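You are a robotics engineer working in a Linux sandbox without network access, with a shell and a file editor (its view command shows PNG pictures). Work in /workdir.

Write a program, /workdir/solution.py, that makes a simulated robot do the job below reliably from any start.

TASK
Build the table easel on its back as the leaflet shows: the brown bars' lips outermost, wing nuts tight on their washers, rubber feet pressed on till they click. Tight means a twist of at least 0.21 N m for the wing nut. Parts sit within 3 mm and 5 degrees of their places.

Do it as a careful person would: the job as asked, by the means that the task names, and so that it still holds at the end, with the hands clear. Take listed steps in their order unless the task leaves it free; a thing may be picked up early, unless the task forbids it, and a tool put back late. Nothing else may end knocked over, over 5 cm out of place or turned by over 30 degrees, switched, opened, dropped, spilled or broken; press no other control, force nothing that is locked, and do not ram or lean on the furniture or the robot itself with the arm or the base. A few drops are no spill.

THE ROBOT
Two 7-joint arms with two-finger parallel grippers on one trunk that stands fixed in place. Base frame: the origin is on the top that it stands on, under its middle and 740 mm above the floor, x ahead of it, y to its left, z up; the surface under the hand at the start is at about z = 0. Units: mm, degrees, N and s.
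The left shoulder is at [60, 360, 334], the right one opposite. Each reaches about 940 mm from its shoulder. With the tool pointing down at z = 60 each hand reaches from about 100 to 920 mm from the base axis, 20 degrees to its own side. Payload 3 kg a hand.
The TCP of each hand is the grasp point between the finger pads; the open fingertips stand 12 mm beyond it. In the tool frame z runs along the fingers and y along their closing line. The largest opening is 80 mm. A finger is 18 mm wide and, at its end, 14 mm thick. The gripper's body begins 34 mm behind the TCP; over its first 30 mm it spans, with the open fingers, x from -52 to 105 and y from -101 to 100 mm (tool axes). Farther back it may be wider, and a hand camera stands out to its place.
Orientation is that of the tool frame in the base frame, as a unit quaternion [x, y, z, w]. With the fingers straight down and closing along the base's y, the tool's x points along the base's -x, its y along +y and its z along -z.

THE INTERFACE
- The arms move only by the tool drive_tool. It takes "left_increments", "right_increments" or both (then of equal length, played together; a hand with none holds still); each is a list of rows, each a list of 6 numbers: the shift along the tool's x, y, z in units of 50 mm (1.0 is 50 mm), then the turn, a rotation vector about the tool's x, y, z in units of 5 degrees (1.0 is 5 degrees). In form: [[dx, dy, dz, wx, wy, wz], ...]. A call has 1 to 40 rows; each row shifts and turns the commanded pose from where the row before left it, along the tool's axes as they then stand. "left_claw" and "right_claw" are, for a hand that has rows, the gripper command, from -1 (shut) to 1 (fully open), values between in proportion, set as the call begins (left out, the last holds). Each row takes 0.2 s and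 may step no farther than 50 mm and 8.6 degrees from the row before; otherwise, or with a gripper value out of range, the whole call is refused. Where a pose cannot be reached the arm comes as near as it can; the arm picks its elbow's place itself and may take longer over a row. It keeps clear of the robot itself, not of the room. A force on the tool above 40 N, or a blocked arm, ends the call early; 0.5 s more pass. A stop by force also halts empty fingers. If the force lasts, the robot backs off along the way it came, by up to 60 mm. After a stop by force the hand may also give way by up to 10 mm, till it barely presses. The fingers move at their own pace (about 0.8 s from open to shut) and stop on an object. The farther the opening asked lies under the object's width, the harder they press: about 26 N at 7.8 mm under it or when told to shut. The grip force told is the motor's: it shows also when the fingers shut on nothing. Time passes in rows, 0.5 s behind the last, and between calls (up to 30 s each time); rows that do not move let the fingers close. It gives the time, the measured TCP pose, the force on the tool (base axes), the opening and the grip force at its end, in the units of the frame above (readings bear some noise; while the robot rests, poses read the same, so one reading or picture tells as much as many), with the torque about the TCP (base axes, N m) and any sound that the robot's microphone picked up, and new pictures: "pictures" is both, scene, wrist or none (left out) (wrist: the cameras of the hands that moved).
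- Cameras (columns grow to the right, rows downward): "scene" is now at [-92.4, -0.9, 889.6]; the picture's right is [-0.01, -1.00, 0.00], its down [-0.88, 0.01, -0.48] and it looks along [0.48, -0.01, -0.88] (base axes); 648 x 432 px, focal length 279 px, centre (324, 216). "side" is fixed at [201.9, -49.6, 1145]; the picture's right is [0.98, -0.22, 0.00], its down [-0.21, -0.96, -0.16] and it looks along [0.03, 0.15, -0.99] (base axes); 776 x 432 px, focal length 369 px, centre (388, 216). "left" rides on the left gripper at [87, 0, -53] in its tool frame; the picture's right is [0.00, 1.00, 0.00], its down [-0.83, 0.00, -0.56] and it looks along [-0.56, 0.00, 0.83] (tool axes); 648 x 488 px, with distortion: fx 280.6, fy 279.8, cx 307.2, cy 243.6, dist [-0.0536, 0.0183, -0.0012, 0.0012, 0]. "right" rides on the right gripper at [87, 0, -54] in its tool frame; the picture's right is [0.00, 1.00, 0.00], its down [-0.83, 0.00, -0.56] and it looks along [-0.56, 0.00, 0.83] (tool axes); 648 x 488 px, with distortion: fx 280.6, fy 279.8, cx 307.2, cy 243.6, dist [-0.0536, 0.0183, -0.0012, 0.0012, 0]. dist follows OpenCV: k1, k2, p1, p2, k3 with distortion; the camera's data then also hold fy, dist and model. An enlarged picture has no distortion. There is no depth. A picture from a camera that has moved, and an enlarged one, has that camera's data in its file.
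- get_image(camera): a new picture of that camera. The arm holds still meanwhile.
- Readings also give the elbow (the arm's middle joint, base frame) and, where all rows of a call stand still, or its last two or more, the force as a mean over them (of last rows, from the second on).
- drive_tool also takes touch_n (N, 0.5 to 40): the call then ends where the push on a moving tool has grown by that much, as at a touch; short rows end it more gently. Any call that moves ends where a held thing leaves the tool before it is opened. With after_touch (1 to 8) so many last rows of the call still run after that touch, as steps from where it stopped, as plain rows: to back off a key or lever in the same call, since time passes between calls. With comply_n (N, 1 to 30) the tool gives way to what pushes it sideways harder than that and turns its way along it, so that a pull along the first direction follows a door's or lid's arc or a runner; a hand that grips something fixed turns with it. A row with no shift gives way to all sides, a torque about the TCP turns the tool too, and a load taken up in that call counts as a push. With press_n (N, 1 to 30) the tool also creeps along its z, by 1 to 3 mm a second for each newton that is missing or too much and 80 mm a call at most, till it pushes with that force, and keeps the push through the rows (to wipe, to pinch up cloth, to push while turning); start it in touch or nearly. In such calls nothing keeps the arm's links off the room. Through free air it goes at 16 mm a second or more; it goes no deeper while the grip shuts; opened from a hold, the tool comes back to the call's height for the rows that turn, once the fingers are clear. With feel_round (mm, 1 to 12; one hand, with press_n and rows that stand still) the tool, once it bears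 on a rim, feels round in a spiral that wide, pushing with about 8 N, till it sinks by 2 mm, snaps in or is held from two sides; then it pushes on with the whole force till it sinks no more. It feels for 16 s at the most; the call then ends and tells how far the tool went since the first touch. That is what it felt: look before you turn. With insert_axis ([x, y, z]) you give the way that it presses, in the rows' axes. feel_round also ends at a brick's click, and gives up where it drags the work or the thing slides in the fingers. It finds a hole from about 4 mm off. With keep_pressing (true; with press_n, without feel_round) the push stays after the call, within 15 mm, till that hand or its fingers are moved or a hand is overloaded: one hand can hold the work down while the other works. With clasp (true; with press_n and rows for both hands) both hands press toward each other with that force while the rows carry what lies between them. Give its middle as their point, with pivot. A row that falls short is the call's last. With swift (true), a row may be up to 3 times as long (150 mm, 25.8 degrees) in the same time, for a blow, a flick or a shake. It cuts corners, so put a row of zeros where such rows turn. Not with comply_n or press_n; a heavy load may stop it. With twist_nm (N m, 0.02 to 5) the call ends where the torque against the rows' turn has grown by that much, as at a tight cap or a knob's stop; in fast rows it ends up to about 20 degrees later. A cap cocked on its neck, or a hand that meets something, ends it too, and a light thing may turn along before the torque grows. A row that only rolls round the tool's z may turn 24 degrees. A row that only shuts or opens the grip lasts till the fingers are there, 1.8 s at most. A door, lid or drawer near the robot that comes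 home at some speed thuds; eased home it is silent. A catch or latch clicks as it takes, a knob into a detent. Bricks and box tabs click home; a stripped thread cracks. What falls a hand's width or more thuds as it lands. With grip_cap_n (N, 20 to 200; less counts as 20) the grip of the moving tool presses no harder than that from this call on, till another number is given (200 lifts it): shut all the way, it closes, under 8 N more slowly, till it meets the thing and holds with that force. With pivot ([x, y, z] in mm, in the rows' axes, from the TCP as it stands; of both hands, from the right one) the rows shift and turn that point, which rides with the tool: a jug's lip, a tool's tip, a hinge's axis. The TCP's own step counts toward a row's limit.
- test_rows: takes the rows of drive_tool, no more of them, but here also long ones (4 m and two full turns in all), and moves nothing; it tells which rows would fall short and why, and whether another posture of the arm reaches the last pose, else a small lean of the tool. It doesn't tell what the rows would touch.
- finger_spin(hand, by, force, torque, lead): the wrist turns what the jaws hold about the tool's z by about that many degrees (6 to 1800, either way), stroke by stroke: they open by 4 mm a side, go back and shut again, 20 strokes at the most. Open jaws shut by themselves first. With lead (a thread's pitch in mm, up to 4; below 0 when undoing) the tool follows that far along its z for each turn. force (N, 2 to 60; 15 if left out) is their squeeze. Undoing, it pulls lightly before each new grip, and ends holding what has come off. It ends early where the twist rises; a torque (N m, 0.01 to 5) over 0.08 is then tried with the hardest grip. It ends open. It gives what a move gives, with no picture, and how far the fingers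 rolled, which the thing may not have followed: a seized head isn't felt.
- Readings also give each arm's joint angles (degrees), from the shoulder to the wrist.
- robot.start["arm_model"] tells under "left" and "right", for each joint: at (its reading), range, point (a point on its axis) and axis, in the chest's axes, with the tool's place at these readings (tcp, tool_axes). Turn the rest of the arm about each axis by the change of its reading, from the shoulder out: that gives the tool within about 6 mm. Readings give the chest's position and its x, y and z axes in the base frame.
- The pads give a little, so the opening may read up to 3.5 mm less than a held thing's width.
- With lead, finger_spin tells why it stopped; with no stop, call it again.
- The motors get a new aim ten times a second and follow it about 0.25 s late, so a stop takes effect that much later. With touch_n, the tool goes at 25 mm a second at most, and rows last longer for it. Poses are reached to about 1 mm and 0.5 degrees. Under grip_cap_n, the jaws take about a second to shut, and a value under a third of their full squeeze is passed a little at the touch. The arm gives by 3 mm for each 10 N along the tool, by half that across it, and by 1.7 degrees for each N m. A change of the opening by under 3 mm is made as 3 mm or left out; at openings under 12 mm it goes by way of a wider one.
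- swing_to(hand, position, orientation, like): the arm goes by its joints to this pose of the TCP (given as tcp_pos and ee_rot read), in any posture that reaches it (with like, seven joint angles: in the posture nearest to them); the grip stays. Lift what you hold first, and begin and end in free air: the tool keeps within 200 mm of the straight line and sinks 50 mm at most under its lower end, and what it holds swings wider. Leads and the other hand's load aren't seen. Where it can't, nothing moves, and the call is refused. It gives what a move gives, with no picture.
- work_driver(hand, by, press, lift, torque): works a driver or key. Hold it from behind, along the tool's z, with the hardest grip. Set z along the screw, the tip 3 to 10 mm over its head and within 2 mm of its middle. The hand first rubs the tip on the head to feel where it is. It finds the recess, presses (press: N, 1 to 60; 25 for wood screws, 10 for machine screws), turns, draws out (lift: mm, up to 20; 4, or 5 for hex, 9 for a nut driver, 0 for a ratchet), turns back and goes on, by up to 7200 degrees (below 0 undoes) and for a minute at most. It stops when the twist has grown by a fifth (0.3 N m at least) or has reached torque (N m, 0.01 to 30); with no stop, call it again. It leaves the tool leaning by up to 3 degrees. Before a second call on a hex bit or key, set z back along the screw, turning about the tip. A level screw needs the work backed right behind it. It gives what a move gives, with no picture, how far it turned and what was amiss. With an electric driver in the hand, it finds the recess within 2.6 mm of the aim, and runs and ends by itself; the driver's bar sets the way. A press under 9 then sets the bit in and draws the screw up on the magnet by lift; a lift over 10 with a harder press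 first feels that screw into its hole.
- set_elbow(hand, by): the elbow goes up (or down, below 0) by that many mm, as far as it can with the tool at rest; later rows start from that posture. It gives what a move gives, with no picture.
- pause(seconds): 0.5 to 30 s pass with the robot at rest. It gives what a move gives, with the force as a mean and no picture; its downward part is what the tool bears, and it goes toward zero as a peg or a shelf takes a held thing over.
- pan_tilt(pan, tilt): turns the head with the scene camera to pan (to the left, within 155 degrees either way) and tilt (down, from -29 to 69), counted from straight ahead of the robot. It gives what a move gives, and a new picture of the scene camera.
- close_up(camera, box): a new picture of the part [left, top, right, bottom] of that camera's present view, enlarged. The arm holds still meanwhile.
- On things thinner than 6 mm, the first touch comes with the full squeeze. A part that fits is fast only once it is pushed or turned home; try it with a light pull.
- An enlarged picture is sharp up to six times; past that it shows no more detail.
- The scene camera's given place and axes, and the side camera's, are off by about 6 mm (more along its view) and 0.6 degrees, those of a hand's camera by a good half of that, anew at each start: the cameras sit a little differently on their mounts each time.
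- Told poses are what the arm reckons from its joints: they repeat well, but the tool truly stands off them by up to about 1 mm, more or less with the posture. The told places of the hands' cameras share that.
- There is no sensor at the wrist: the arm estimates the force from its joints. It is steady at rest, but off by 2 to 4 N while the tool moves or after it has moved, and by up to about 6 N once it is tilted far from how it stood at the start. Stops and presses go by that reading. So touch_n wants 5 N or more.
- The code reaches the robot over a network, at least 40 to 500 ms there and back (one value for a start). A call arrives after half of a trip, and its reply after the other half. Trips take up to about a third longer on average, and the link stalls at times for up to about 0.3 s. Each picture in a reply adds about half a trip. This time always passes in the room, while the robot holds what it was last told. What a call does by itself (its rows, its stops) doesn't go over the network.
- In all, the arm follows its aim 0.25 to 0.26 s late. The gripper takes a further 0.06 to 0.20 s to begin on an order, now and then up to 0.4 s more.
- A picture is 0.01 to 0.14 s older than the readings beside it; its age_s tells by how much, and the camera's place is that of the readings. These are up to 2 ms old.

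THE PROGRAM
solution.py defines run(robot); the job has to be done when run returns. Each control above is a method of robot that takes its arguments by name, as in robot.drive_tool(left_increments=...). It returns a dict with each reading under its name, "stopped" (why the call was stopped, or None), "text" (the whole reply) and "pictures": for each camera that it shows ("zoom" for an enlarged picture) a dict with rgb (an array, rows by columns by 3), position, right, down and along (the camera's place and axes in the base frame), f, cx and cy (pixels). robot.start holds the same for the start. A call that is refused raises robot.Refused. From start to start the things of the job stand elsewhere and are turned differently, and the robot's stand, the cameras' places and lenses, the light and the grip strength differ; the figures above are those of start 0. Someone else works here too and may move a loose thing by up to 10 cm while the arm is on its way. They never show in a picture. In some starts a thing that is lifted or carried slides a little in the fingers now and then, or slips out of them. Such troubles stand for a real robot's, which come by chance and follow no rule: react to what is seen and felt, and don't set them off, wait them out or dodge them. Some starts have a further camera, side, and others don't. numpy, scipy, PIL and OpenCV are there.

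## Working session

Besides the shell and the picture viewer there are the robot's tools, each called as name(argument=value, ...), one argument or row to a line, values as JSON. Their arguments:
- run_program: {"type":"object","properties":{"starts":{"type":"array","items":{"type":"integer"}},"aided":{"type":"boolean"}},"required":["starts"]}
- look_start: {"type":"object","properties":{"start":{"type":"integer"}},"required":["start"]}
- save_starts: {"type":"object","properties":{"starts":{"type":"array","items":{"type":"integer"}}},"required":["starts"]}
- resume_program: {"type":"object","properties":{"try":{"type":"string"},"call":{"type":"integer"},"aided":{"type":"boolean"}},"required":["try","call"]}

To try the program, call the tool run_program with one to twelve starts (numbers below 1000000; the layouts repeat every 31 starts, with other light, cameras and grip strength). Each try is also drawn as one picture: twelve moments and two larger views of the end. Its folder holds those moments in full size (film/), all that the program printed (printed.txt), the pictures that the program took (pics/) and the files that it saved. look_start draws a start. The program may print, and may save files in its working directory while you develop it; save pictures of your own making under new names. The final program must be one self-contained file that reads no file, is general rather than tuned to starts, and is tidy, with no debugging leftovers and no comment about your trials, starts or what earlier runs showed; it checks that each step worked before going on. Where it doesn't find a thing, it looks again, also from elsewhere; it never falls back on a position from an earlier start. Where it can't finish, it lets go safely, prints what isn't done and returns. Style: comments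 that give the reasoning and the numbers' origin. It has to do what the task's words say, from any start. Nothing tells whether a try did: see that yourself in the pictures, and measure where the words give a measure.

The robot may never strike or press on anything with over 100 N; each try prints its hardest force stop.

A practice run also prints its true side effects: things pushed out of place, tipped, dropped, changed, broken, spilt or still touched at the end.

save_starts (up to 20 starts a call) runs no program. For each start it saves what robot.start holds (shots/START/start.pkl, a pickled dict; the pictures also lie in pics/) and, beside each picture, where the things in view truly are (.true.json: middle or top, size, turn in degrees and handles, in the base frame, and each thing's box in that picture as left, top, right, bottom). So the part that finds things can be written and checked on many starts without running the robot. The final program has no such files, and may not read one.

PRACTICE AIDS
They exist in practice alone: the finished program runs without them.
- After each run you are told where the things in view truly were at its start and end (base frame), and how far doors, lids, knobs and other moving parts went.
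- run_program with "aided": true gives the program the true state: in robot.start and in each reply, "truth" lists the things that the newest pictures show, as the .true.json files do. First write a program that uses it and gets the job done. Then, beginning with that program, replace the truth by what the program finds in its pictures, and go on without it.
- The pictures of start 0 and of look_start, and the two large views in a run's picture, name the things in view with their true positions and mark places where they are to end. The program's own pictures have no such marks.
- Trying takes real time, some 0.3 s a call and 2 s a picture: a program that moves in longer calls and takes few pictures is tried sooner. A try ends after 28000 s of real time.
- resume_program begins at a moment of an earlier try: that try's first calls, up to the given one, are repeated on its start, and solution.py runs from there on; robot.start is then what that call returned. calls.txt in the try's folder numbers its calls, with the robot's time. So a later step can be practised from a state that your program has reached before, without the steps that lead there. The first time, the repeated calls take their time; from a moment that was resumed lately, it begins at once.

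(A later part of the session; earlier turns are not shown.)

```bash
cd /workdir && cat src/f_move.py src/g_bench.py
```

```text
# ---------------------------------------------------------------- moving and looking

CRUISE = 12         # headroom for a hand and its load on the way
LOW = 76            # at this height they clear every loose part, wherever it may have been moved to
CHANCE = np.random.default_rng(0)


def joint_line(a, b, step):
    """Postures on the straight way from a to b, b included, no farther apart than step."""
    return np.linspace(a, b, int(abs(b - a).max() / step) + 2)[1:]


class Link:
    """The robot, with its newest readings."""

    def __init__(self, robot):
        self.robot, self.reading, self.still = robot, robot.start, True
        self.arms = {hand: Arm(self, hand) for hand in HANDS}

    def call(self, control, **arguments):
        try:
            self.reading = getattr(self.robot, control)(**arguments)
        except self.robot.Refused as refusal:
            raise Trouble(f"the robot refused {control}") from refusal
        self.still = control == "pause"
        return self.reading

    def settle(self):
        """An arm creeps on by about 1 mm after its move's reply; wait that out before measuring."""
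        if not self.still:
            self.call("pause", seconds=0.6)


class Arm:
    """One arm. Rows go on from the pose last commanded, so that pose is kept here as aim."""

    def __init__(self, link, hand):
        self.link, self.hand = link, hand
        self.aim = self.pose
        self.load = None            # the Part that it carries, with its pose in the tool frame
        self.anchored = False       # whether it holds the easel for the other hand
        self.lens = link.reading["pictures"][hand]
        self.mount = MOUNT          # where its camera sits
        self.mat = None             # the mat's colour in that camera

    @property
    def other(self):
        return self.link.arms[OTHER[self.hand]]

    def read(self, name):
        return np.array(self.link.reading[f"{self.hand}_{name}"], float)

    @property
    def pose(self):
        T = shift(*self.read("tcp_pos"))
        T[:3, :3] = Rotation.from_quat(self.read("ee_rot")).as_matrix()
        return T

    @property
    def q(self):
        return SIGN[self.hand] * self.read("joint angles") + ZERO

    @property
    def opening(self):
        return float(self.read("opening"))

    def go(self, *poses, step=35, angle=8, opening=None, rest=0, **options):
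        """Rows through these poses, then rest rows that stand still. Gives why they ended early, if they did."""
        aims = [self.aim]
        for T in poses:
            aims += between(aims[-1], T, step, angle)
        aims += aims[-1:] * rest
        if opening is not None:
            options[f"{self.hand}_claw"] = opening / 40 - 1
        for first in range(0, len(aims) - 1, 40):
            part = aims[first:first + 41]
            rows = np.array([untwist(inv(A) @ B) for A, B in zip(part, part[1:])])
            options[f"{self.hand}_increments"] = (rows / (50, 50, 50, 5, 5, 5)).round(7).tolist()
            reply = self.link.call("drive_tool", **options)
            self.aim = part[-1]
            if self.judge(reply, part[-1][:3, 3] - part[0][:3, 3]):
                return reply["stopped"]
        return None

    def judge(self, reply, way=None):
        """Keep aim true after a call, and raise Trouble if it ended in a way that wasn't asked for."""
        why, short = reply["stopped"] or "", "out of reach" in reply["text"]
        if "on the row's line" in why and norm(way) > 0.1:
            way = way / norm(way)
            self.aim = shift(*way * (way @ (self.pose - self.aim)[:3, 3])) @ self.aim
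        elif why or short:
            self.aim = self.pose
        if self.load is not None and ("left the tool" in why or self.opening < 1):
            self.load = None
            raise Trouble("a part slipped out of the fingers", self.pose[:3, 3])
        if short or "blocked" in why or "passed its limit" in why:
            raise Trouble(f"the {self.hand} arm fell short or met something")
        return bool(why)

    def resync(self):
        """In free air the tool keeps within 0.8 mm and 0.4 degrees of its aim; any more is an error of aim."""
        miss = untwist(inv(self.aim) @ self.pose)
        if norm(miss[:3]) > 1.2 or norm(miss[3:]) > 0.6:
            self.aim = self.pose

    def grip(self, opening):
        self.go(rest=1, opening=opening)

    def rise(self, by, **options):
        self.go(raised(self.aim, by), **options)

    def sink(self, T, force=6, step=4):
        """Go to T gently; tells whether a touch ended the move."""
        return self.go(T, step=step, touch_n=force) is not None

    def centre(self, T):
        """Go to T and work off the 0.7 mm by which the joints' friction leaves the tool short."""
        self.go(T, step=12)
        for _ in range(4):
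            self.link.settle()
            miss = (T - self.pose)[:3, 3]
            if norm(miss) < 0.3:
                break
            self.go(shift(*0.6 * miss) @ self.aim)

    def feel_in(self, way, force=8):
        """Let the robot feel for a hole that the load has just missed, pressing along this way."""
        self.go(rest=3, feel_round=5, press_n=force, insert_axis=(self.aim[:3, :3].T @ way).tolist())
        self.aim = self.pose

    def let_go(self, room=14):
        self.load, self.anchored = None, False
        self.grip(min(self.opening + room, 80))

    def swing(self, q):
        """Go to a posture by the joints, in stages so short that the robot has no cause to leave the straight way."""
        for stage in joint_line(self.q, q, 40):
            T = link_frames(self.hand, stage)[0, 7]
            reply = self.link.call(
                "swing_to", hand=self.hand, position=T[:3, 3].tolist(),
                orientation=Rotation.from_matrix(T[:3, :3]).as_quat().tolist(), like=((stage - ZERO) * SIGN[self.hand]).tolist())
            self.aim = T
            self.judge(reply)

    def clear(self, space, path, headroom):
        """Whether the arm, its hand and its load are clear in all these postures."""
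        if not space.admits(self.hand, path, self.other.q, 4).all():
            return False
        poses, points = link_frames(self.hand, path)[:, 7], hand_points(10 * int(np.ceil(self.opening / 10)))
        if self.load is not None:
            cloud = carry(self.load.T, self.load.shape.cloud[::1 + len(self.load.shape.cloud) // 200])
            points = np.vstack([points, cloud])
            if headroom > 0:
                robot = np.vstack([FIXED, np.c_[arm_balls(link_frames(self.other.hand, self.other.q))[0], BALL_AT[:, 3]]])
                placed = np.array([carry(T, cloud[::2]) for T in poses])
                apart = [gap(p, np.zeros(p.shape[1]), robot[:, :3], robot[:, 3]).min() for p in (placed, placed[:1], placed[-1:])]
                if apart[0] < min(10, min(apart[1:]) - 2):      # a part may well have lain against a plinth
                    return False
        return space.headroom(poses, points, 5).min() > headroom

    def can_follow(self, space, q, plan):
        path = glide(self.hand, q, plan.poses[1:])
        return space.admits(self.hand, path, self.other.q).all() and awkwardness(path).max() < plan.cost + 1

    def by_rows(self, space, plan):
        """Poses for a low way up, across and down to the plan's first pose, if rows can get there."""
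        start, goal = self.aim, plan.poses[0]
        arc = link_frames(self.hand, np.linspace(self.q, plan.path[0], 9)[1:-1])[:, 7]
        line = arc.copy()
        line[:, :3, 3] = np.linspace(start[:3, 3], goal[:3, 3], 9)[1:-1]
        ways = ([[]] if norm(untwist(inv(start) @ goal)[3:]) < 150 else []) + [line, arc]
        for level, way in itertools.product((LOW, 105, 160, 240, 330, 400), ways):
            across = [at_least(T, level) for T in (*way, goal)]
            up = glide(self.hand, self.q, [at_least(start, level)])
            over = glide(self.hand, up[-1], across)
            if awkwardness(over).max() < max(plan.cost, awkwardness(self.q)) + 3 and self.clear(space, over, CRUISE):
                last = glide(self.hand, over[-1], [goal])
                if self.clear(space, np.vstack([up, last]), -99) and self.can_follow(space, last[-1], plan):
                    poses = [at_least(start, level)] + across + [goal]
                    return [B for A, B in zip([start] + poses, poses) if abs(A - B).max() > 1e-6]
        return None

    def by_joints(self, space, goal):
        """Postures that lead to the posture goal, with up to two drawn at random on the way; or None."""
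        def link(a, b):
            path = joint_line(a, b, 3)
            high = link_frames(self.hand, path)[:, 7, 2, 3].min() > LOW - 10
            return high and (len(path) < 3 or self.clear(space, path[1:-1], CRUISE - 4))

        start = self.q
        if link(start, goal):
            return [goal]
        from_start, to_goal = [], []
        for spread in np.linspace(10, 45, 400):
            via = start + CHANCE.random() * (goal - start) + CHANCE.normal(0, spread, 7)
            if awkwardness(via) > 12 or not self.clear(space, via[None], CRUISE):
                continue
            leaves, arrives = link(start, via), link(via, goal)
            if leaves and arrives:
                return [via, goal]
            for first, second in [(via, end) for end in to_goal[-6:] if leaves] + [(end, via) for end in from_start[-6:] if arrives]:
                if link(first, second):
                    return [first, second, goal]
            from_start += [via] * leaves
            to_goal += [via] * arrives
        return None

    def travel(self, space, plan):
        """Bring the tool to the plan's first pose, in a posture from which the rest of it can follow."""
        if not self.other.anchored:
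            self.other.make_way(space, plan)
        if not self.try_travel(space, plan):
            if not self.other.anchored:
                self.other.park(space)
            if not self.try_travel(space, plan):
                raise Trouble(f"the {self.hand} arm found no way")

    def try_travel(self, space, plan):
        poses = self.by_rows(space, plan)
        if poses is not None:
            self.go(*poses)
            self.resync()
            return True
        postures = self.by_joints(space, plan.path[0])
        for q in postures or ():
            self.swing(q)
        return postures is not None

    def park(self, space):
        plan = Plan(self.hand, [parked(self.hand)], parked_posture(self.hand)[None], 0.5)
        if norm((self.aim - plan.poses[0])[:3, 3]) > 5 and not self.try_travel(space, plan):
            raise Trouble(f"the {self.hand} arm could not draw back")

    def make_way(self, space, plan):
        """Park, unless this arm is well away from the other's plan."""
        theirs = np.vstack([np.linspace(self.other.q, plan.path[0], 6), plan.path])
        radii = BALL_AT[:, 3]
        if gap(arm_balls(link_frames(plan.hand, theirs)), radii, arm_balls(link_frames(self.hand, self.q)), radii).min() < 170:
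            self.park(space)

    def look(self, point=None, radius=None):
        """A picture of the ball of that radius round point, enlarged up to six times; or the whole view."""
        self.link.settle()
        size = np.array(self.lens["rgb"].shape[1::-1])
        half, centre = size[0] / 2, size / 2
        if point is not None:
            x, y, z = carry(inv(self.pose @ self.mount), point)
            z = max(z, 20)
            slope = np.array([x, y]) / z
            # A ball looks larger off the lens's axis, and the lens draws it in by 4 % at 45 degrees.
            half = np.clip(self.lens["f"] * radius / z * np.hypot(1, norm(slope)) * 4 / 3, size[0] / 12, half)
            centre = (self.lens["cx"], self.lens["cy"]) + self.lens["f"] * slope * (1 - 0.04 * min(slope @ slope, 1.5))
        half = half * size / size[0]
        centre = np.clip(centre, half, size - half)
        reply = self.link.robot.close_up(camera=self.hand, box=[int(v) for v in np.r_[centre - half, centre + half].round()])
        return View(reply["pictures"]["zoom"], self.read("tcp_pos"), self.opening, self.mount, self.mat, self.load)

    def calibrate(self):
        """Find how the camera sits, from the pads open and nearly shut. Tells whether they were seen well."""
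        views = []
        for opening in (80, 24):
            self.go(rest=4, opening=opening)
            views.append(self.look(carry(self.pose, (0, 0, 3)), 45))
        mount, share = seat_camera(views)
        note("calibrate", self.hand, untwist(inv(MOUNT) @ mount), share)  #DBG
        if share > 0.7:
            self.mount = mount
        return share > 0.7


# ---------------------------------------------------------------- what lies where

# Each hand surveys from 400 mm up, over the leaflets, at these y. Tilted by 27 degrees, its camera
# sees the table from the robot's plinths to the wall.
STATIONS = {"left": (560, 330, 100), "right": (-130, -360, -590, -800)}
# True parts score 0.7 to 0.95, less where they lean on something; a black paint pan scores up to 0.72 as a foot.
LIKELY, SURE = 0.55, 0.76


def station(y, x=380):
    return down((x, y, 400), 180, 27)


def chart(views, known):
    """The lasting obstacles, and the mask of the table, from where the mat is seen or not seen."""
    cell = 4
    grid = np.dstack([*np.indices(MAP_SIZE // cell), np.zeros(MAP_SIZE // cell)]) * cell + (*MAP_CORNER + cell / 2, 0)
    mat = np.zeros(grid.shape[:2], np.uint8)
    for view in views:
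        pixels = view.project(grid)
        green = cv2.erode(view.inked("mat") * (1 - view.paint(view.hiders, 4)), disc(1))
        mat |= (sample(green, pixels) > 0.5) & view.inside(pixels)
    labels, _ = ndimage.label(cv2.morphologyEx(mat, cv2.MORPH_OPEN, disc(4)))
    wide = np.isin(labels, 1 + np.flatnonzero(np.bincount(labels.ravel())[1:] > 1500))
    table = stencil(mat.shape, [np.argwhere(wide)])
    far, left = grid[table > 0].max(0)[:2]
    tall = [np.array([(-1, 0, 0, far - 15)]), np.array([(0, -1, 0, left)])]     # the walls, with their switches

    def cells(solids):
        return [(corners[:, :2] - MAP_CORNER) / cell - 0.5 for corners in solids]

    # A leaflet is a rectangle without mat that has mat before it and beside it.
    covered, size = 1 - mat, np.array([120, 150])
    origin = shift(*MAP_CORNER + (35 * cell, 75 * cell))
    for _ in range(3):
        found = []
        for yaw in range(-30, 31, 2):
            T = origin @ turn("z", yaw)
            inside = stencil(size, cells([carry(T, TENT)]))
            beside = stencil(size, cells([carry(T, block(-14, 90, -224, 224, 0, 0))])) > inside
            score, at = slide(np.pad(covered, ((0, 0), (0, 75)), constant_values=1), inside, beside)
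            found.append((score, shift(*at * cell) @ T))
        score, T = max(found, key=lambda find: find[0])
        note("tent", round(score, 2), T[:2, 3], heading(T[:, 0]))  #DBG
        if score < 0.68:
            break
        tall.append(ConvexHull(carry(T, TENT)).equations)
        covered[stencil(mat.shape, cells([carry(T, TENT)]), 3) > 0] = 0
    # Whatever else hides the mat is taken to be about as high as it is wide.
    clutter = covered & cv2.erode(table, disc(2)) & ~stencil(mat.shape, cells(known), 4)
    heights = np.zeros(mat.shape, np.uint8)
    for radius, height in ((0, 22), (4, 60), (7, 150), (23, 255)):
        heights[cv2.dilate(cv2.erode(clutter, disc(radius)), disc(1.4 * radius + 1)) > 0] = height
    return Space(heights.repeat(cell, 0).repeat(cell, 1), tall), table.repeat(cell, 0).repeat(cell, 1)


class Part:
    def __init__(self, kind, shape, T, score=1.0):
        self.kind, self.shape, self.T, self.score = kind, shape, T, score

    def at(self, T):
        return Part(self.kind, self.shape, T, self.score)

    @property
    def middle(self):
        return carry(self.T, self.shape.middle)

    @property
    def solids(self):
        return self.shape.at(self.T)


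class Bench:
    """What is known of the table: the lasting obstacles and the loose parts."""

    def __init__(self, link):
        self.arms = link.arms
        self.parts = []
        self.shapes = dict(SHAPES)      # the frame's grows as the easel is built
        self.table, self.board_way = None, np.zeros(2)
        # Till the first survey, anything ahead may be as tall as a leaflet.
        self.room = Space().plus([np.array(block(350, 850, -1100, 1100, 0, 255))])

    def of_kind(self, kind):
        return [part for part in self.parts if part.kind == kind]

    def solids(self, without=()):
        return [solid for part in self.parts if part not in without for solid in part.solids]

    def space(self, *without):
        return self.room.plus(self.solids(without))

    def on_table(self, points):
        cells = np.clip((points[:, :2] - MAP_CORNER).astype(int), 0, MAP_SIZE - 1)
        return self.table[cells[:, 0], cells[:, 1]].all()

    def support(self, view, point, kind):
        """Where a small part that shows at this point rests: on its perch, on the board or on the mat."""
        def at(level):
            return view.ground(view.project(point), level + SHAPES[kind].middle[2]) - (0, 0, SHAPES[kind].middle[2])

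        if kind not in ("washer", "nut", "foot"):
            return np.r_[point[:2], 0]
        for board in self.of_kind("board"):
            if kind == "washer" and norm(carry(board.T, PERCHES) - at(PERCH_TOP)).min() < 10:
                return at(PERCH_TOP)
            if (abs(carry(inv(board.T), at(BOARD_TOP))[:2]) < (100, 70)).all():
                return at(BOARD_TOP)
        return at(0)

    def take_down(self, view, seen):
        """The Part for a sighting."""
        T = seen.T
        if seen.kind == "board":
            # The board's outline is the same end for end; the washers show on which side the perches are.
            def washers(T):
                spots = carry(T, PERCHES[:, None] + [(6, 0, 1.6), (-6, 0, 1.6)])
                return sample(view.inked("steel"), view.project(spots)).sum() + 0.3 * T[:2, 0] @ self.board_way
            T = max((T, T @ turn("z", 180)), key=washers)
            self.board_way = T[:2, 0]
        elif seen.kind == "washer":
            T = flat(*T[:3, 3], heading(self.board_way))
        return Part(seen.kind, self.shapes[seen.kind], T, seen.score)

    def scan(self, arm, within=260):
        """Take in the whole view, and look closely at each unknown blob within that far to the side."""
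        view, tried = arm.look(), []
        if arm.mat is None:
            arm.mat = view.mat = mat_colour(view.rgb)
            if arm.mat is None:
                return None
        for _ in range(40):
            for ink, blob in clues(view, self.solids(self.of_kind("board"))):
                outline = view.ground(np.argwhere(blob)[:, ::-1], 10)
                centre, radius = cv2.minEnclosingCircle(outline[:, :2].astype(np.float32))
                shapes = {kind: shape for kind, shape in self.shapes.items() if kind in RESTS and shape.colour == ink
                          and 0.5 * shape.radius < radius < (2.2 if kind in WOOD else 1.9) * shape.radius
                          and not (kind in ("frame", "board") and self.of_kind(kind))}
                if shapes and abs(centre[1] - view.T[1, 3]) < within and all(norm(np.subtract(centre, c)) > 3 for c in tried):
                    break
            else:
                break
            tried.append(centre)
            point = self.support(view, (*centre, 10), next(iter(shapes)))
            close = arm.look(point + (0, 0, 8), radius + 15)
            tag(close, "clue", kinds=list(shapes), point=point, reach=8 + radius / 2)  #DBG
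            seen = identify(close, shapes, point, 8 + radius / 2)
            note("clue", ink, point, round(radius), seen.kind, round(seen.score, 2), level=1 if seen.score > 0.5 else 2)  #DBG
            if seen.score > LIKELY:
                part = self.take_down(close, seen)
                if all(norm(other.middle - part.middle) > 10 or other.shape.colour != ink for other in self.parts):
                    self.parts.append(part)
        return view

    def survey(self):
        """Look over the whole table afresh."""
        space, views = self.space(), []
        self.parts = []
        for arm in self.arms.values():
            arm.go(at_least(arm.aim, 400))
        for hand, arm in self.arms.items():
            for y in STATIONS[hand]:
                arm.travel(space, space.plan(hand, [station(y)]))
                if arm.mount is MOUNT:
                    arm.calibrate()
                view = self.scan(arm)
                if view is not None:
                    views.append(view)
                    tag(view, "station")  #DBG
                    ahead = view.project([(x, y - 130, 0) for x in range(200, 500, 20)])
                    if hand == "right" and sample(view.inked("mat"), ahead[None]).max() < 0.5:
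                        break       # the table ends before the next station
        self.room, self.table = chart(views, self.solids())

    def search(self, point):
        """Look again at everything within about 200 mm of this point, from above it."""
        space = self.space()
        poses = [down((x, point[1], z), 180, 27) for z in (260, 330, 400) for x in (point[0] + 60, 380)]
        plans = (space.plan(hand, [T]) for T in poses for hand in sorted(HANDS, key=lambda h: norm(SHOULDER[h] - point)))
        plan = next(filter(None, plans), None)
        if plan:
            arm = self.arms[plan.hand]
            arm.travel(space, plan)
            arm.grip(80)
            self.parts = [part for part in self.parts if norm((part.middle - point)[:2]) > 150]
            self.scan(arm, 400)

    def locate(self, arm, part, view=None):
        """Measure again where a part lies. Raises Trouble if the plans made for it are void."""
        before, view = part.at(part.T), view or arm.look(part.middle, part.shape.radius + 15)
        seen = Sighting(0, None, None)
        if part.kind == "frame":
            T, support = fit(view, part.shape, part.T, np.array([10, 10, 0, 0, 0, 3.0]))
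            seen = Sighting(0.4 + support / 2, "frame", T)
        if seen.score < 0.68:
            point = self.support(view, part.middle, part.kind)
            seen = identify(view, {part.kind: part.shape}, point, 15)
        tag(view, "locate", kind=part.kind, T0=part.T, T1=seen.T, score=seen.score, count=len(part.shape.solids))  #DBG
        note("locate", part.kind, "%.2f" % seen.score, *([] if seen.T is None else [carry(seen.T, part.shape.middle) - part.middle, round(lean(seen.T))]))  #DBG
        if seen.score < (SURE if part.kind == "foot" else LIKELY):
            self.parts.remove(part)
            raise Trouble(f"the {part.kind} was not where it had been", part.middle)
        part.T, part.score = self.take_down(view, seen).T, seen.score
        if norm(part.middle - before.middle) > 15 or abs(lean(part.T) - lean(before.T)) > 20:
            raise Trouble(f"the {part.kind} had been moved")
```

```bash
cd /workdir && cat src/h_grasp.py src/j_job.py
```

```text
# ---------------------------------------------------------------- grasps

# held is the part's pose in the tool frame; width is the opening that the fingers should stop at.
Grasp = namedtuple("Grasp", "tool held opening width cost")
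# Close to the table the hand can tilt this far before its camera or its body touches.
TILT_RANGE = (-36, 55)
TILTS = (0, 20, -20, 36, -36, 54)
# Where each piece of wood may be taken, along its x and nearest to its balance first, and its width there.
WOOD_GRIPS = {"frame": ((0, -25, 25), 22), "mast": ((20, 60, -20, 100, -60), 20), "leg": ((0, -35, 35, -70, 70), 18),
              "ledge": ((0, 30, -30, 62, -62), 24), "bar": ((0, 20, -20), 24)}


def tip_depth(tilt):
    """How far the fingertips' lowest corner is under the TCP."""
    return 12 * np.cos(np.radians(tilt)) + 9 * abs(np.sin(np.radians(tilt)))


def pinch(point, tips, yaw, tilt):
    """The tool over point, with the fingertips' lowest corner at the height tips."""
    return down((*point[:2], tips + tip_depth(tilt)), yaw, tilt)


def squared_to(T, tool):
    """The pose of a round part, turned about its own axis so that its y lies along the closing line."""
    return T @ turn("z", heading(T[:3, :3].T @ tool[:3, 1]) - 90)


def pinches(part):
    """(tool, the part's pose, width, cost) for each way to take a part as it lies."""
    T, floor = part.T, carry(part.T, part.shape.corners)[:, 2].min()
    if part.kind in WOOD:
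        spots, width = WOOD_GRIPS[part.kind]
        for (rank, x), yaw, tilt in itertools.product(enumerate(spots), (0, 180), TILTS):
            yield T @ pinch((x, 0), 2, yaw, tilt), T, width, 0.4 * rank + (tilt / 22) ** 2
    elif part.kind == "washer":
        # The fingers close along the row of perches, and reach 3 mm under the washer if there is room.
        tips = floor - 3 * (floor > BOARD_TOP + 4)
        for yaw, tilt in itertools.product(range(0, 360, 30), (0, 20, -20, 36, -36)):
            tool = pinch(part.middle, tips, heading(T[:, 0]) + yaw, tilt)
            yield tool, squared_to(T, tool), 17, 2 * abs(np.cos(np.radians(yaw))) * (tips < floor) + abs(tilt) / 5
    elif part.kind == "nut" and abs(T[2, 1]) < 0.55:
        # By the boss, with the wings between the pads.
        boss = carry(T, (0, 0, NUT_BOSS / 2))
        for side, tilt in itertools.product((90, -90), TILTS):
            tool = pinch(boss, max(boss[2] - 2, floor + 1), heading(T[:, 1]) + side, tilt)
            yield tool, T, 12, np.degrees(np.arccos(np.clip(-tool[:3, 2] @ T[:3, 2], -1, 1))) / 10
    elif part.kind == "nut":
        # A nut on its side is taken by the wings' tips, with the fingers square to the wings.
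        for tilt in (-28, -36, -20):
            yield pinch(carry(T, (0, 0, 13)), floor, heading(T[:, 2]), tilt), T, 31, abs(tilt + 28) / 8
    elif 45 < lean(T) < 135:
        # A lying foot: the pads stay 4 mm behind its mouth, so as to stay off the leg's shoulder.
        for tilt in TILTS:
            ahead = 9 * np.cos(np.radians(tilt)) + 12 * max(np.sin(np.radians(tilt)), 0)
            tool = pinch(carry(T, (0, 0, 4 + ahead)), floor + 2, heading(-T[:, 2]), tilt)
            yield tool, squared_to(T, tool), 16, abs(tilt - 30) / 20
    else:
        # A standing foot is taken with the hand tilted fully one way, so that it lies level at full tilt the other way.
        for yaw, tilt in itertools.product(range(0, 360, 30), TILTS):
            tool = pinch(part.middle, floor + 4.5, yaw, tilt)
            yield tool, squared_to(T, tool), 16, abs(tilt) / 40


def grasps(part):
    """The ways to take a part, plainest first; with the fingers well open, or barely where it is cramped."""
    found = [Grasp(tool, inv(tool) @ T, width + room, width, cost + extra)
             for tool, T, width, cost in pinches(part) for room, extra in ((16, 0), (9, 1.5))]
    return sorted(found, key=lambda grasp: grasp.cost)


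def sample_holds(kind):
    """How a part that lies in its plain way will sit in the hand, to plan for steps ahead."""
    part = Part(kind, SHAPES[kind], shift(z=PERCH_TOP * (kind == "washer")))
    tilt = TILT_RANGE[0] if kind == "foot" else 0
    plain = [grasp.held for grasp in grasps(part) if abs(grasp.tool[2, 0] - np.sin(np.radians(tilt))) < 0.01]
    return plain[:2 if kind in WOOD else 1]


def landing(load, T):
    """The tool's pose that sets its load down as at T, as nearly as the hand can tilt; None if the load would topple."""
    wanted = T @ inv(load.T)
    yaw = heading(wanted[:, 1]) + 90
    along = flat(0, 0, 0, yaw)[:3, 0]
    tilt = np.clip(np.degrees(np.arctan2(wanted[:3, 2] @ along, -wanted[2, 2])), *TILT_RANGE)
    tool = down((0, 0, 0), yaw, tilt)
    part = load.at(tool @ load.T)
    # A nut rights itself from 47 degrees, where its weight passes over the boss's rim.
    if norm(untwist(inv(T) @ part.T)[3:]) > (40 if load.kind == "nut" else 12):
        return None
    lowest = min(carry(part.T, part.shape.corners)[:, 2].min(), -tip_depth(tilt))
    return shift(*(load.at(T).middle - part.middle)[:2], -lowest) @ tool


Pick = namedtuple("Pick", "part grasp plan")


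class Handler:
    """Takes parts up and sets them down, with whichever hand can."""

    def __init__(self, link, bench):
        self.arms, self.bench = link.arms, bench

    def picks(self, part, useful=lambda hand, load: True):
        """The picks that there is room for and that an arm can reach, plainest first."""
        space, tried = self.bench.space(), []
        for grasp in grasps(part):
            if any(tool is grasp.tool for tool in tried) or not space.takes(raised(grasp.tool, 1), grasp.opening):
                continue
            tried.append(grasp.tool)
            # From the hover the camera sees the part past the fingertips; a lowered camera needs more height.
            hover = raised(grasp.tool, 100 if part.kind in WOOD or grasp.tool[2, 0] < -0.1 else 52)
            for hand in sorted(HANDS, key=lambda hand: norm(SHOULDER[hand] - part.middle)):
                plan = useful(hand, part.at(grasp.held)) and space.plan(hand, [hover, grasp.tool])
                if plan:
                    yield Pick(part, grasp, plan)

    def close_on(self, arm, tool, width):
        """Lower the open fingers to tool and shut them on something of that width."""
        arm.go(raised(tool, 30))
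        # Where the fingertips have to go right down to the table, they feel for it.
        skim = carry(tool, hand_points(0))[:, 2].min() < self.bench.room.height(tool[:3, 3]) + 0.8
        arm.sink(raised(arm.aim, -18), 8, 5)
        if arm.pose[2, 3] < tool[2, 3] + 15:
            arm.centre(raised(tool, 12))
            arm.sink(raised(arm.aim, -12 - 4 * skim), 6, 3)
        if arm.pose[2, 3] > tool[2, 3] + 2.5:
            raise Trouble("something was in the fingers' way", tool[:3, 3])
        if skim:
            arm.aim = arm.pose
            arm.rise(0.5)
        arm.grip(0)
        note("grip", arm.opening, width, (arm.pose - tool)[:3, 3])  #DBG
        if abs(arm.opening - width) > 3.5:
            raise Trouble("the fingers did not close on the part as they should", tool[:3, 3])

    def take(self, pick):
        """Carry out a pick; gives the arm, with the part lifted."""
        part, arm = pick.part, self.arms[pick.plan.hand]
        arm.travel(self.bench.space(), pick.plan)
        arm.grip(pick.grasp.opening)
        self.bench.locate(arm, part)
        grasp = min((grasp for grasp in grasps(part) if grasp.opening == pick.grasp.opening), default=None,
                    key=lambda grasp: norm(untwist(inv(pick.grasp.tool) @ grasp.tool)))
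        if not grasp or norm(untwist(inv(pick.grasp.tool) @ grasp.tool)) > 20 or not self.bench.space().takes(raised(grasp.tool, 1), grasp.opening):
            raise Trouble(f"the {part.kind} lies otherwise than it seemed")
        self.close_on(arm, grasp.tool, grasp.width)
        # The fingers centre and square the part; only the tool's misses along x and z remain.
        miss = (inv(arm.pose) @ grasp.tool)[:3, 3]
        arm.load = part.at(shift(miss[0], 0, miss[2]) @ grasp.held)
        self.bench.parts.remove(part)
        arm.go(raised(arm.aim, 20), step=8)
        arm.go(at_least(arm.aim, LOW), step=20)
        return arm

    def hold(self, frame, plan):
        """Grip one of the easel's sticks at the plan's last pose, and stay there."""
        arm, grip = self.arms[plan.hand], inv(frame.T) @ plan.poses[-1]
        arm.travel(self.bench.space(), plan)
        arm.grip(34)
        self.bench.locate(arm, frame)
        self.close_on(arm, frame.T @ grip, 18.5)
        arm.anchored = True
        return arm

    def drop_plan(self, space, hand, load, T):
        tool = landing(load, T)
        if tool is not None and space.takes(raised(tool, 1), 50):
            return space.plan(hand, [at_least(raised(tool, 40), LOW), tool])
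        return None

    def set_down(self, arm, plan, T):
        arm.travel(self.bench.space(), plan)
        tool, load = plan.poses[-1], arm.load
        arm.go(raised(tool, 36))
        arm.sink(raised(tool, -4), 5 if load.kind != "frame" else 7, 4)
        if arm.pose[2, 3] > tool[2, 3] + 8:
            raise Trouble("something lay where a part was to be set down", tool[:3, 3])
        arm.aim = arm.pose
        arm.let_go()
        self.bench.parts.append(load.at(T))
        arm.go(at_least(raised(arm.aim, 40), LOW), step=15)

    def free_poses(self, part, near):
        """Poses on the mat with room for a part and the fingers round it, nearest to a point first."""
        space = self.bench.space(part)
        ring = np.vstack([part.shape.cloud * (1, 1, 0) + step for step in lathe([(28, 0)], sides=8)])
        rests = [np.eye(4)] + [turn("y", 87), turn("y", -87)] * (part.kind == "foot")
        spots = np.array(list(itertools.product(range(210, 470, 30), range(-800, 600, 30))))
        for spot_xy in spots[norm(spots - near[:2]).argsort()]:
            for yaw, rest in itertools.product(range(0, 360, 45), rests):
                T = flat(*spot_xy, 0, yaw)
                if self.bench.on_table(carry(T, ring)) and space.headroom(T, ring)[0] >= 0:
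                    yield T @ part.shape.resting(rest)

    def move(self, part, poses, wanted):
        """Move a part to the first of these poses that is wanted and that a hand can bring it to. Tells whether it did."""
        space = self.bench.space(part)
        picks = list(itertools.islice(self.picks(part, lambda hand, load: any(
            landing(load, load.shape.resting(rest)) is not None for rest in RESTS[part.kind][:2 if part.kind == "foot" else 1])), 10))
        for T in poses if picks else ():
            plans = ((pick, self.drop_plan(space, pick.plan.hand, part.at(pick.grasp.held), T)) for pick in picks)
            pick, plan = next(((pick, plan) for pick, plan in plans if plan), (None, None))
            if plan and wanted(T):
                note("move", part.kind, pick.plan.hand, T[:3, 3], heading(T[:, 0]))  #DBG
                arm = self.take(pick)
                self.set_down(arm, self.drop_plan(space, arm.hand, arm.load, T) or plan, T)
                return True
        return False

    def put_aside(self, arm):
        """Set down whatever an arm carries, at the nearest free spot."""
        space = self.bench.space()
        for T in itertools.islice(self.free_poses(arm.load, arm.aim[:3, 3]), 400):
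            plan = self.drop_plan(space, arm.hand, arm.load, T)
            if plan:
                return self.set_down(arm, plan, T)
        raise Trouble("there was no room to set a part down")


# ---------------------------------------------------------------- the job

class Job(Handler):
    def __init__(self, robot):
        link = Link(robot)
        super().__init__(link, Bench(link))
        self.done = 0           # how many of the steps are
        self.placed_for = None  # the phase for which the easel's place was last chosen

    def find(self, kind):
        """The loose parts of a kind, the surest first; if none is known, the whole table is looked over again."""
        if not self.bench.of_kind(kind):
            self.bench.survey()
        parts = self.bench.of_kind(kind)
        if not parts:
            raise Trouble(f"no {kind} is to be seen")
        return [part for part in parts if part.score > SURE] or sorted(parts, key=lambda part: -part.score)

    @property
    def frame(self):
        return self.find("frame")[0]

    def site(self, index=None, F=None, without=()):
        """The room as it will be at a step, with the easel at F."""
        index, F = self.done if index is None else index, self.frame.T if F is None else F
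        used_up = {step.kind for step in STEPS[self.done:index + 1]} - {step.kind for step in STEPS[index + 1:]}
        loose = self.bench.space(*without, *[part for part in self.bench.parts if part.kind in used_up | {"frame"}])
        return Site(F, loose, loose.plus(easel(index).at(F)))

    def possible(self, index, F, limit):
        """Whether a step can be done with the easel at F, in postures no more awkward than limit."""
        step, site = STEPS[index], self.site(index, F)
        loads = [Part(step.kind, SHAPES[step.kind], held) for held in sample_holds(step.kind)] if step.kind else [None]
        ways = (step.way(site, hand, load) for hand in HANDS for load in loads)
        return any(max(plan.cost for plan in way if plan) < limit for way in ways if way)

    def workplaces(self):
        """Free poses for the easel, best first: between the arms, with the pegs toward the right."""
        space, shape = self.bench.space(self.frame), easel(self.done)
        outline = np.vstack([shape.cloud[::3] * (1, 1, 0) + step for step in lathe([(12, 0)], sides=4)])
        spots = sorted(itertools.product(range(220, 440, 30), range(-600, 440, 40), range(0, 360, 30)),
                       key=lambda s: abs(s[0] - 310) / 60 + abs(s[1] - 120) / 130 + abs(wrap(s[2] - 90)) / 90)
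        for x, y, yaw in spots:
            T = flat(x, y, 0, yaw)
            if space.headroom(T, outline)[0] >= 0 and self.bench.on_table(carry(T, outline)):
                yield T

    def make_room(self):
        """Move the easel, if need be, to where the rest of this phase can be done; failing that, the next step."""
        phase = STEPS[self.done].phase
        rest = [index for index in range(self.done, len(STEPS)) if STEPS[index].phase == phase]
        for steps, limit in [(rest, 2.5), (rest, 5), (rest[:1], 9)][2 * (self.placed_for == phase):]:
            def suits(F):
                return all(self.possible(index, F, limit) for index in reversed(steps))

            if suits(self.frame.T) or self.move(self.frame, itertools.islice(self.workplaces(), 200), suits):
                self.placed_for = phase
                return
        raise Trouble("no place was found for the easel")

    def deliveries(self, step, part):
        """(pick, way) for the picks after which the same hand can do the step."""
        site, ways = self.site(without=[part]), {}

        def way(hand, load):
            key = hand, load.T.round(1).tobytes()
            if key not in ways:
                ways[key] = step.way(site, hand, load)
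            return ways[key]

        return ((pick, way(pick.plan.hand, part.at(pick.grasp.held))) for pick in self.picks(part, way))

    def fetch(self, step):
        """Take up a part for the step, and give the way to do it. A part that lies badly is first set down better."""
        goal = carry(self.frame.T, np.mean(next(iter(step.adds.values()))[0][0], 0))
        for _ in range(3):
            parts = sorted(self.find(step.kind), key=lambda part: norm(part.middle - goal))
            for part in parts:
                options = list(itertools.islice(self.deliveries(step, part), 4))
                if options:
                    pick, way = min(options, key=lambda o: o[0].grasp.cost + o[0].plan.cost + o[1].plan.cost)
                    note("fetch", step.name, pick.plan.hand, part.middle, "costs %.1f %.1f %.1f" % (pick.grasp.cost, pick.plan.cost, way.plan.cost))  #DBG
                    self.take(pick)
                    return way
            if not any(self.move(part, itertools.islice(self.free_poses(part, goal), 400),
                                 lambda T: any(self.deliveries(step, part.at(T)))) for part in parts):
                break
        raise Trouble(f"no {step.kind} could be reached")

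    def recover(self, trouble):
        """Get both hands empty and up, and look again where things may have changed."""
        for arm in self.arms.values():
            arm.aim, arm.anchored = arm.pose, False
            if arm.load is None and arm.aim[2, 3] < LOW:
                arm.let_go(8)
            if arm.aim[2, 3] < LOW + 20:
                arm.go(at_least(arm.aim, LOW + 20), step=10)
        for arm in self.arms.values():
            if arm.load is not None:
                self.put_aside(arm)
        if trouble.point is not None:
            self.bench.search(trouble.point)

    def do(self, step):
        self.make_room()
        if step.kind:
            way = self.fetch(step)
        else:
            ways = [step.way(self.site(), hand, None) for hand in HANDS]
            way = min(filter(None, ways), key=lambda way: way.plan.cost + way.holder.cost)
        step.carry_out(self, way)
        self.done += 1
        self.frame.shape = self.bench.shapes["frame"] = easel(self.done)

    def build(self):
        """Do the steps in order. Each gets eight tries; gives the trouble that stopped the work, if one did."""
        trouble, tries = None, 0
        while self.done < len(STEPS) and tries < 8:
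            try:
                if trouble:
                    self.recover(trouble)
                if self.bench.table is None:
                    self.bench.survey()
                note("STEP", STEPS[self.done].name)  #DBG
                self.do(STEPS[self.done])
                trouble, tries = None, 0
            except Trouble as caught:
                note("TROUBLE", caught)  #DBG
                trouble, tries = caught, tries + 1
        return trouble

    def stand_back(self):
        for action in (lambda: self.recover(Trouble("")), *[lambda a=arm: a.park(self.bench.space()) for arm in self.arms.values()]):
            try:
                action()
            except Trouble as trouble:
                print(f"While standing back, {trouble}.")


def run(robot):
    job = Job(robot)
    trouble = job.build()
    job.stand_back()
    if trouble:
        print(f"Stopped because {trouble}. Not done:", ", ".join(step.name for step in STEPS[job.done:]))
    else:
        print("The easel is built.")
    note("RESULT", job.done, len(STEPS), trouble)  #DBG
```

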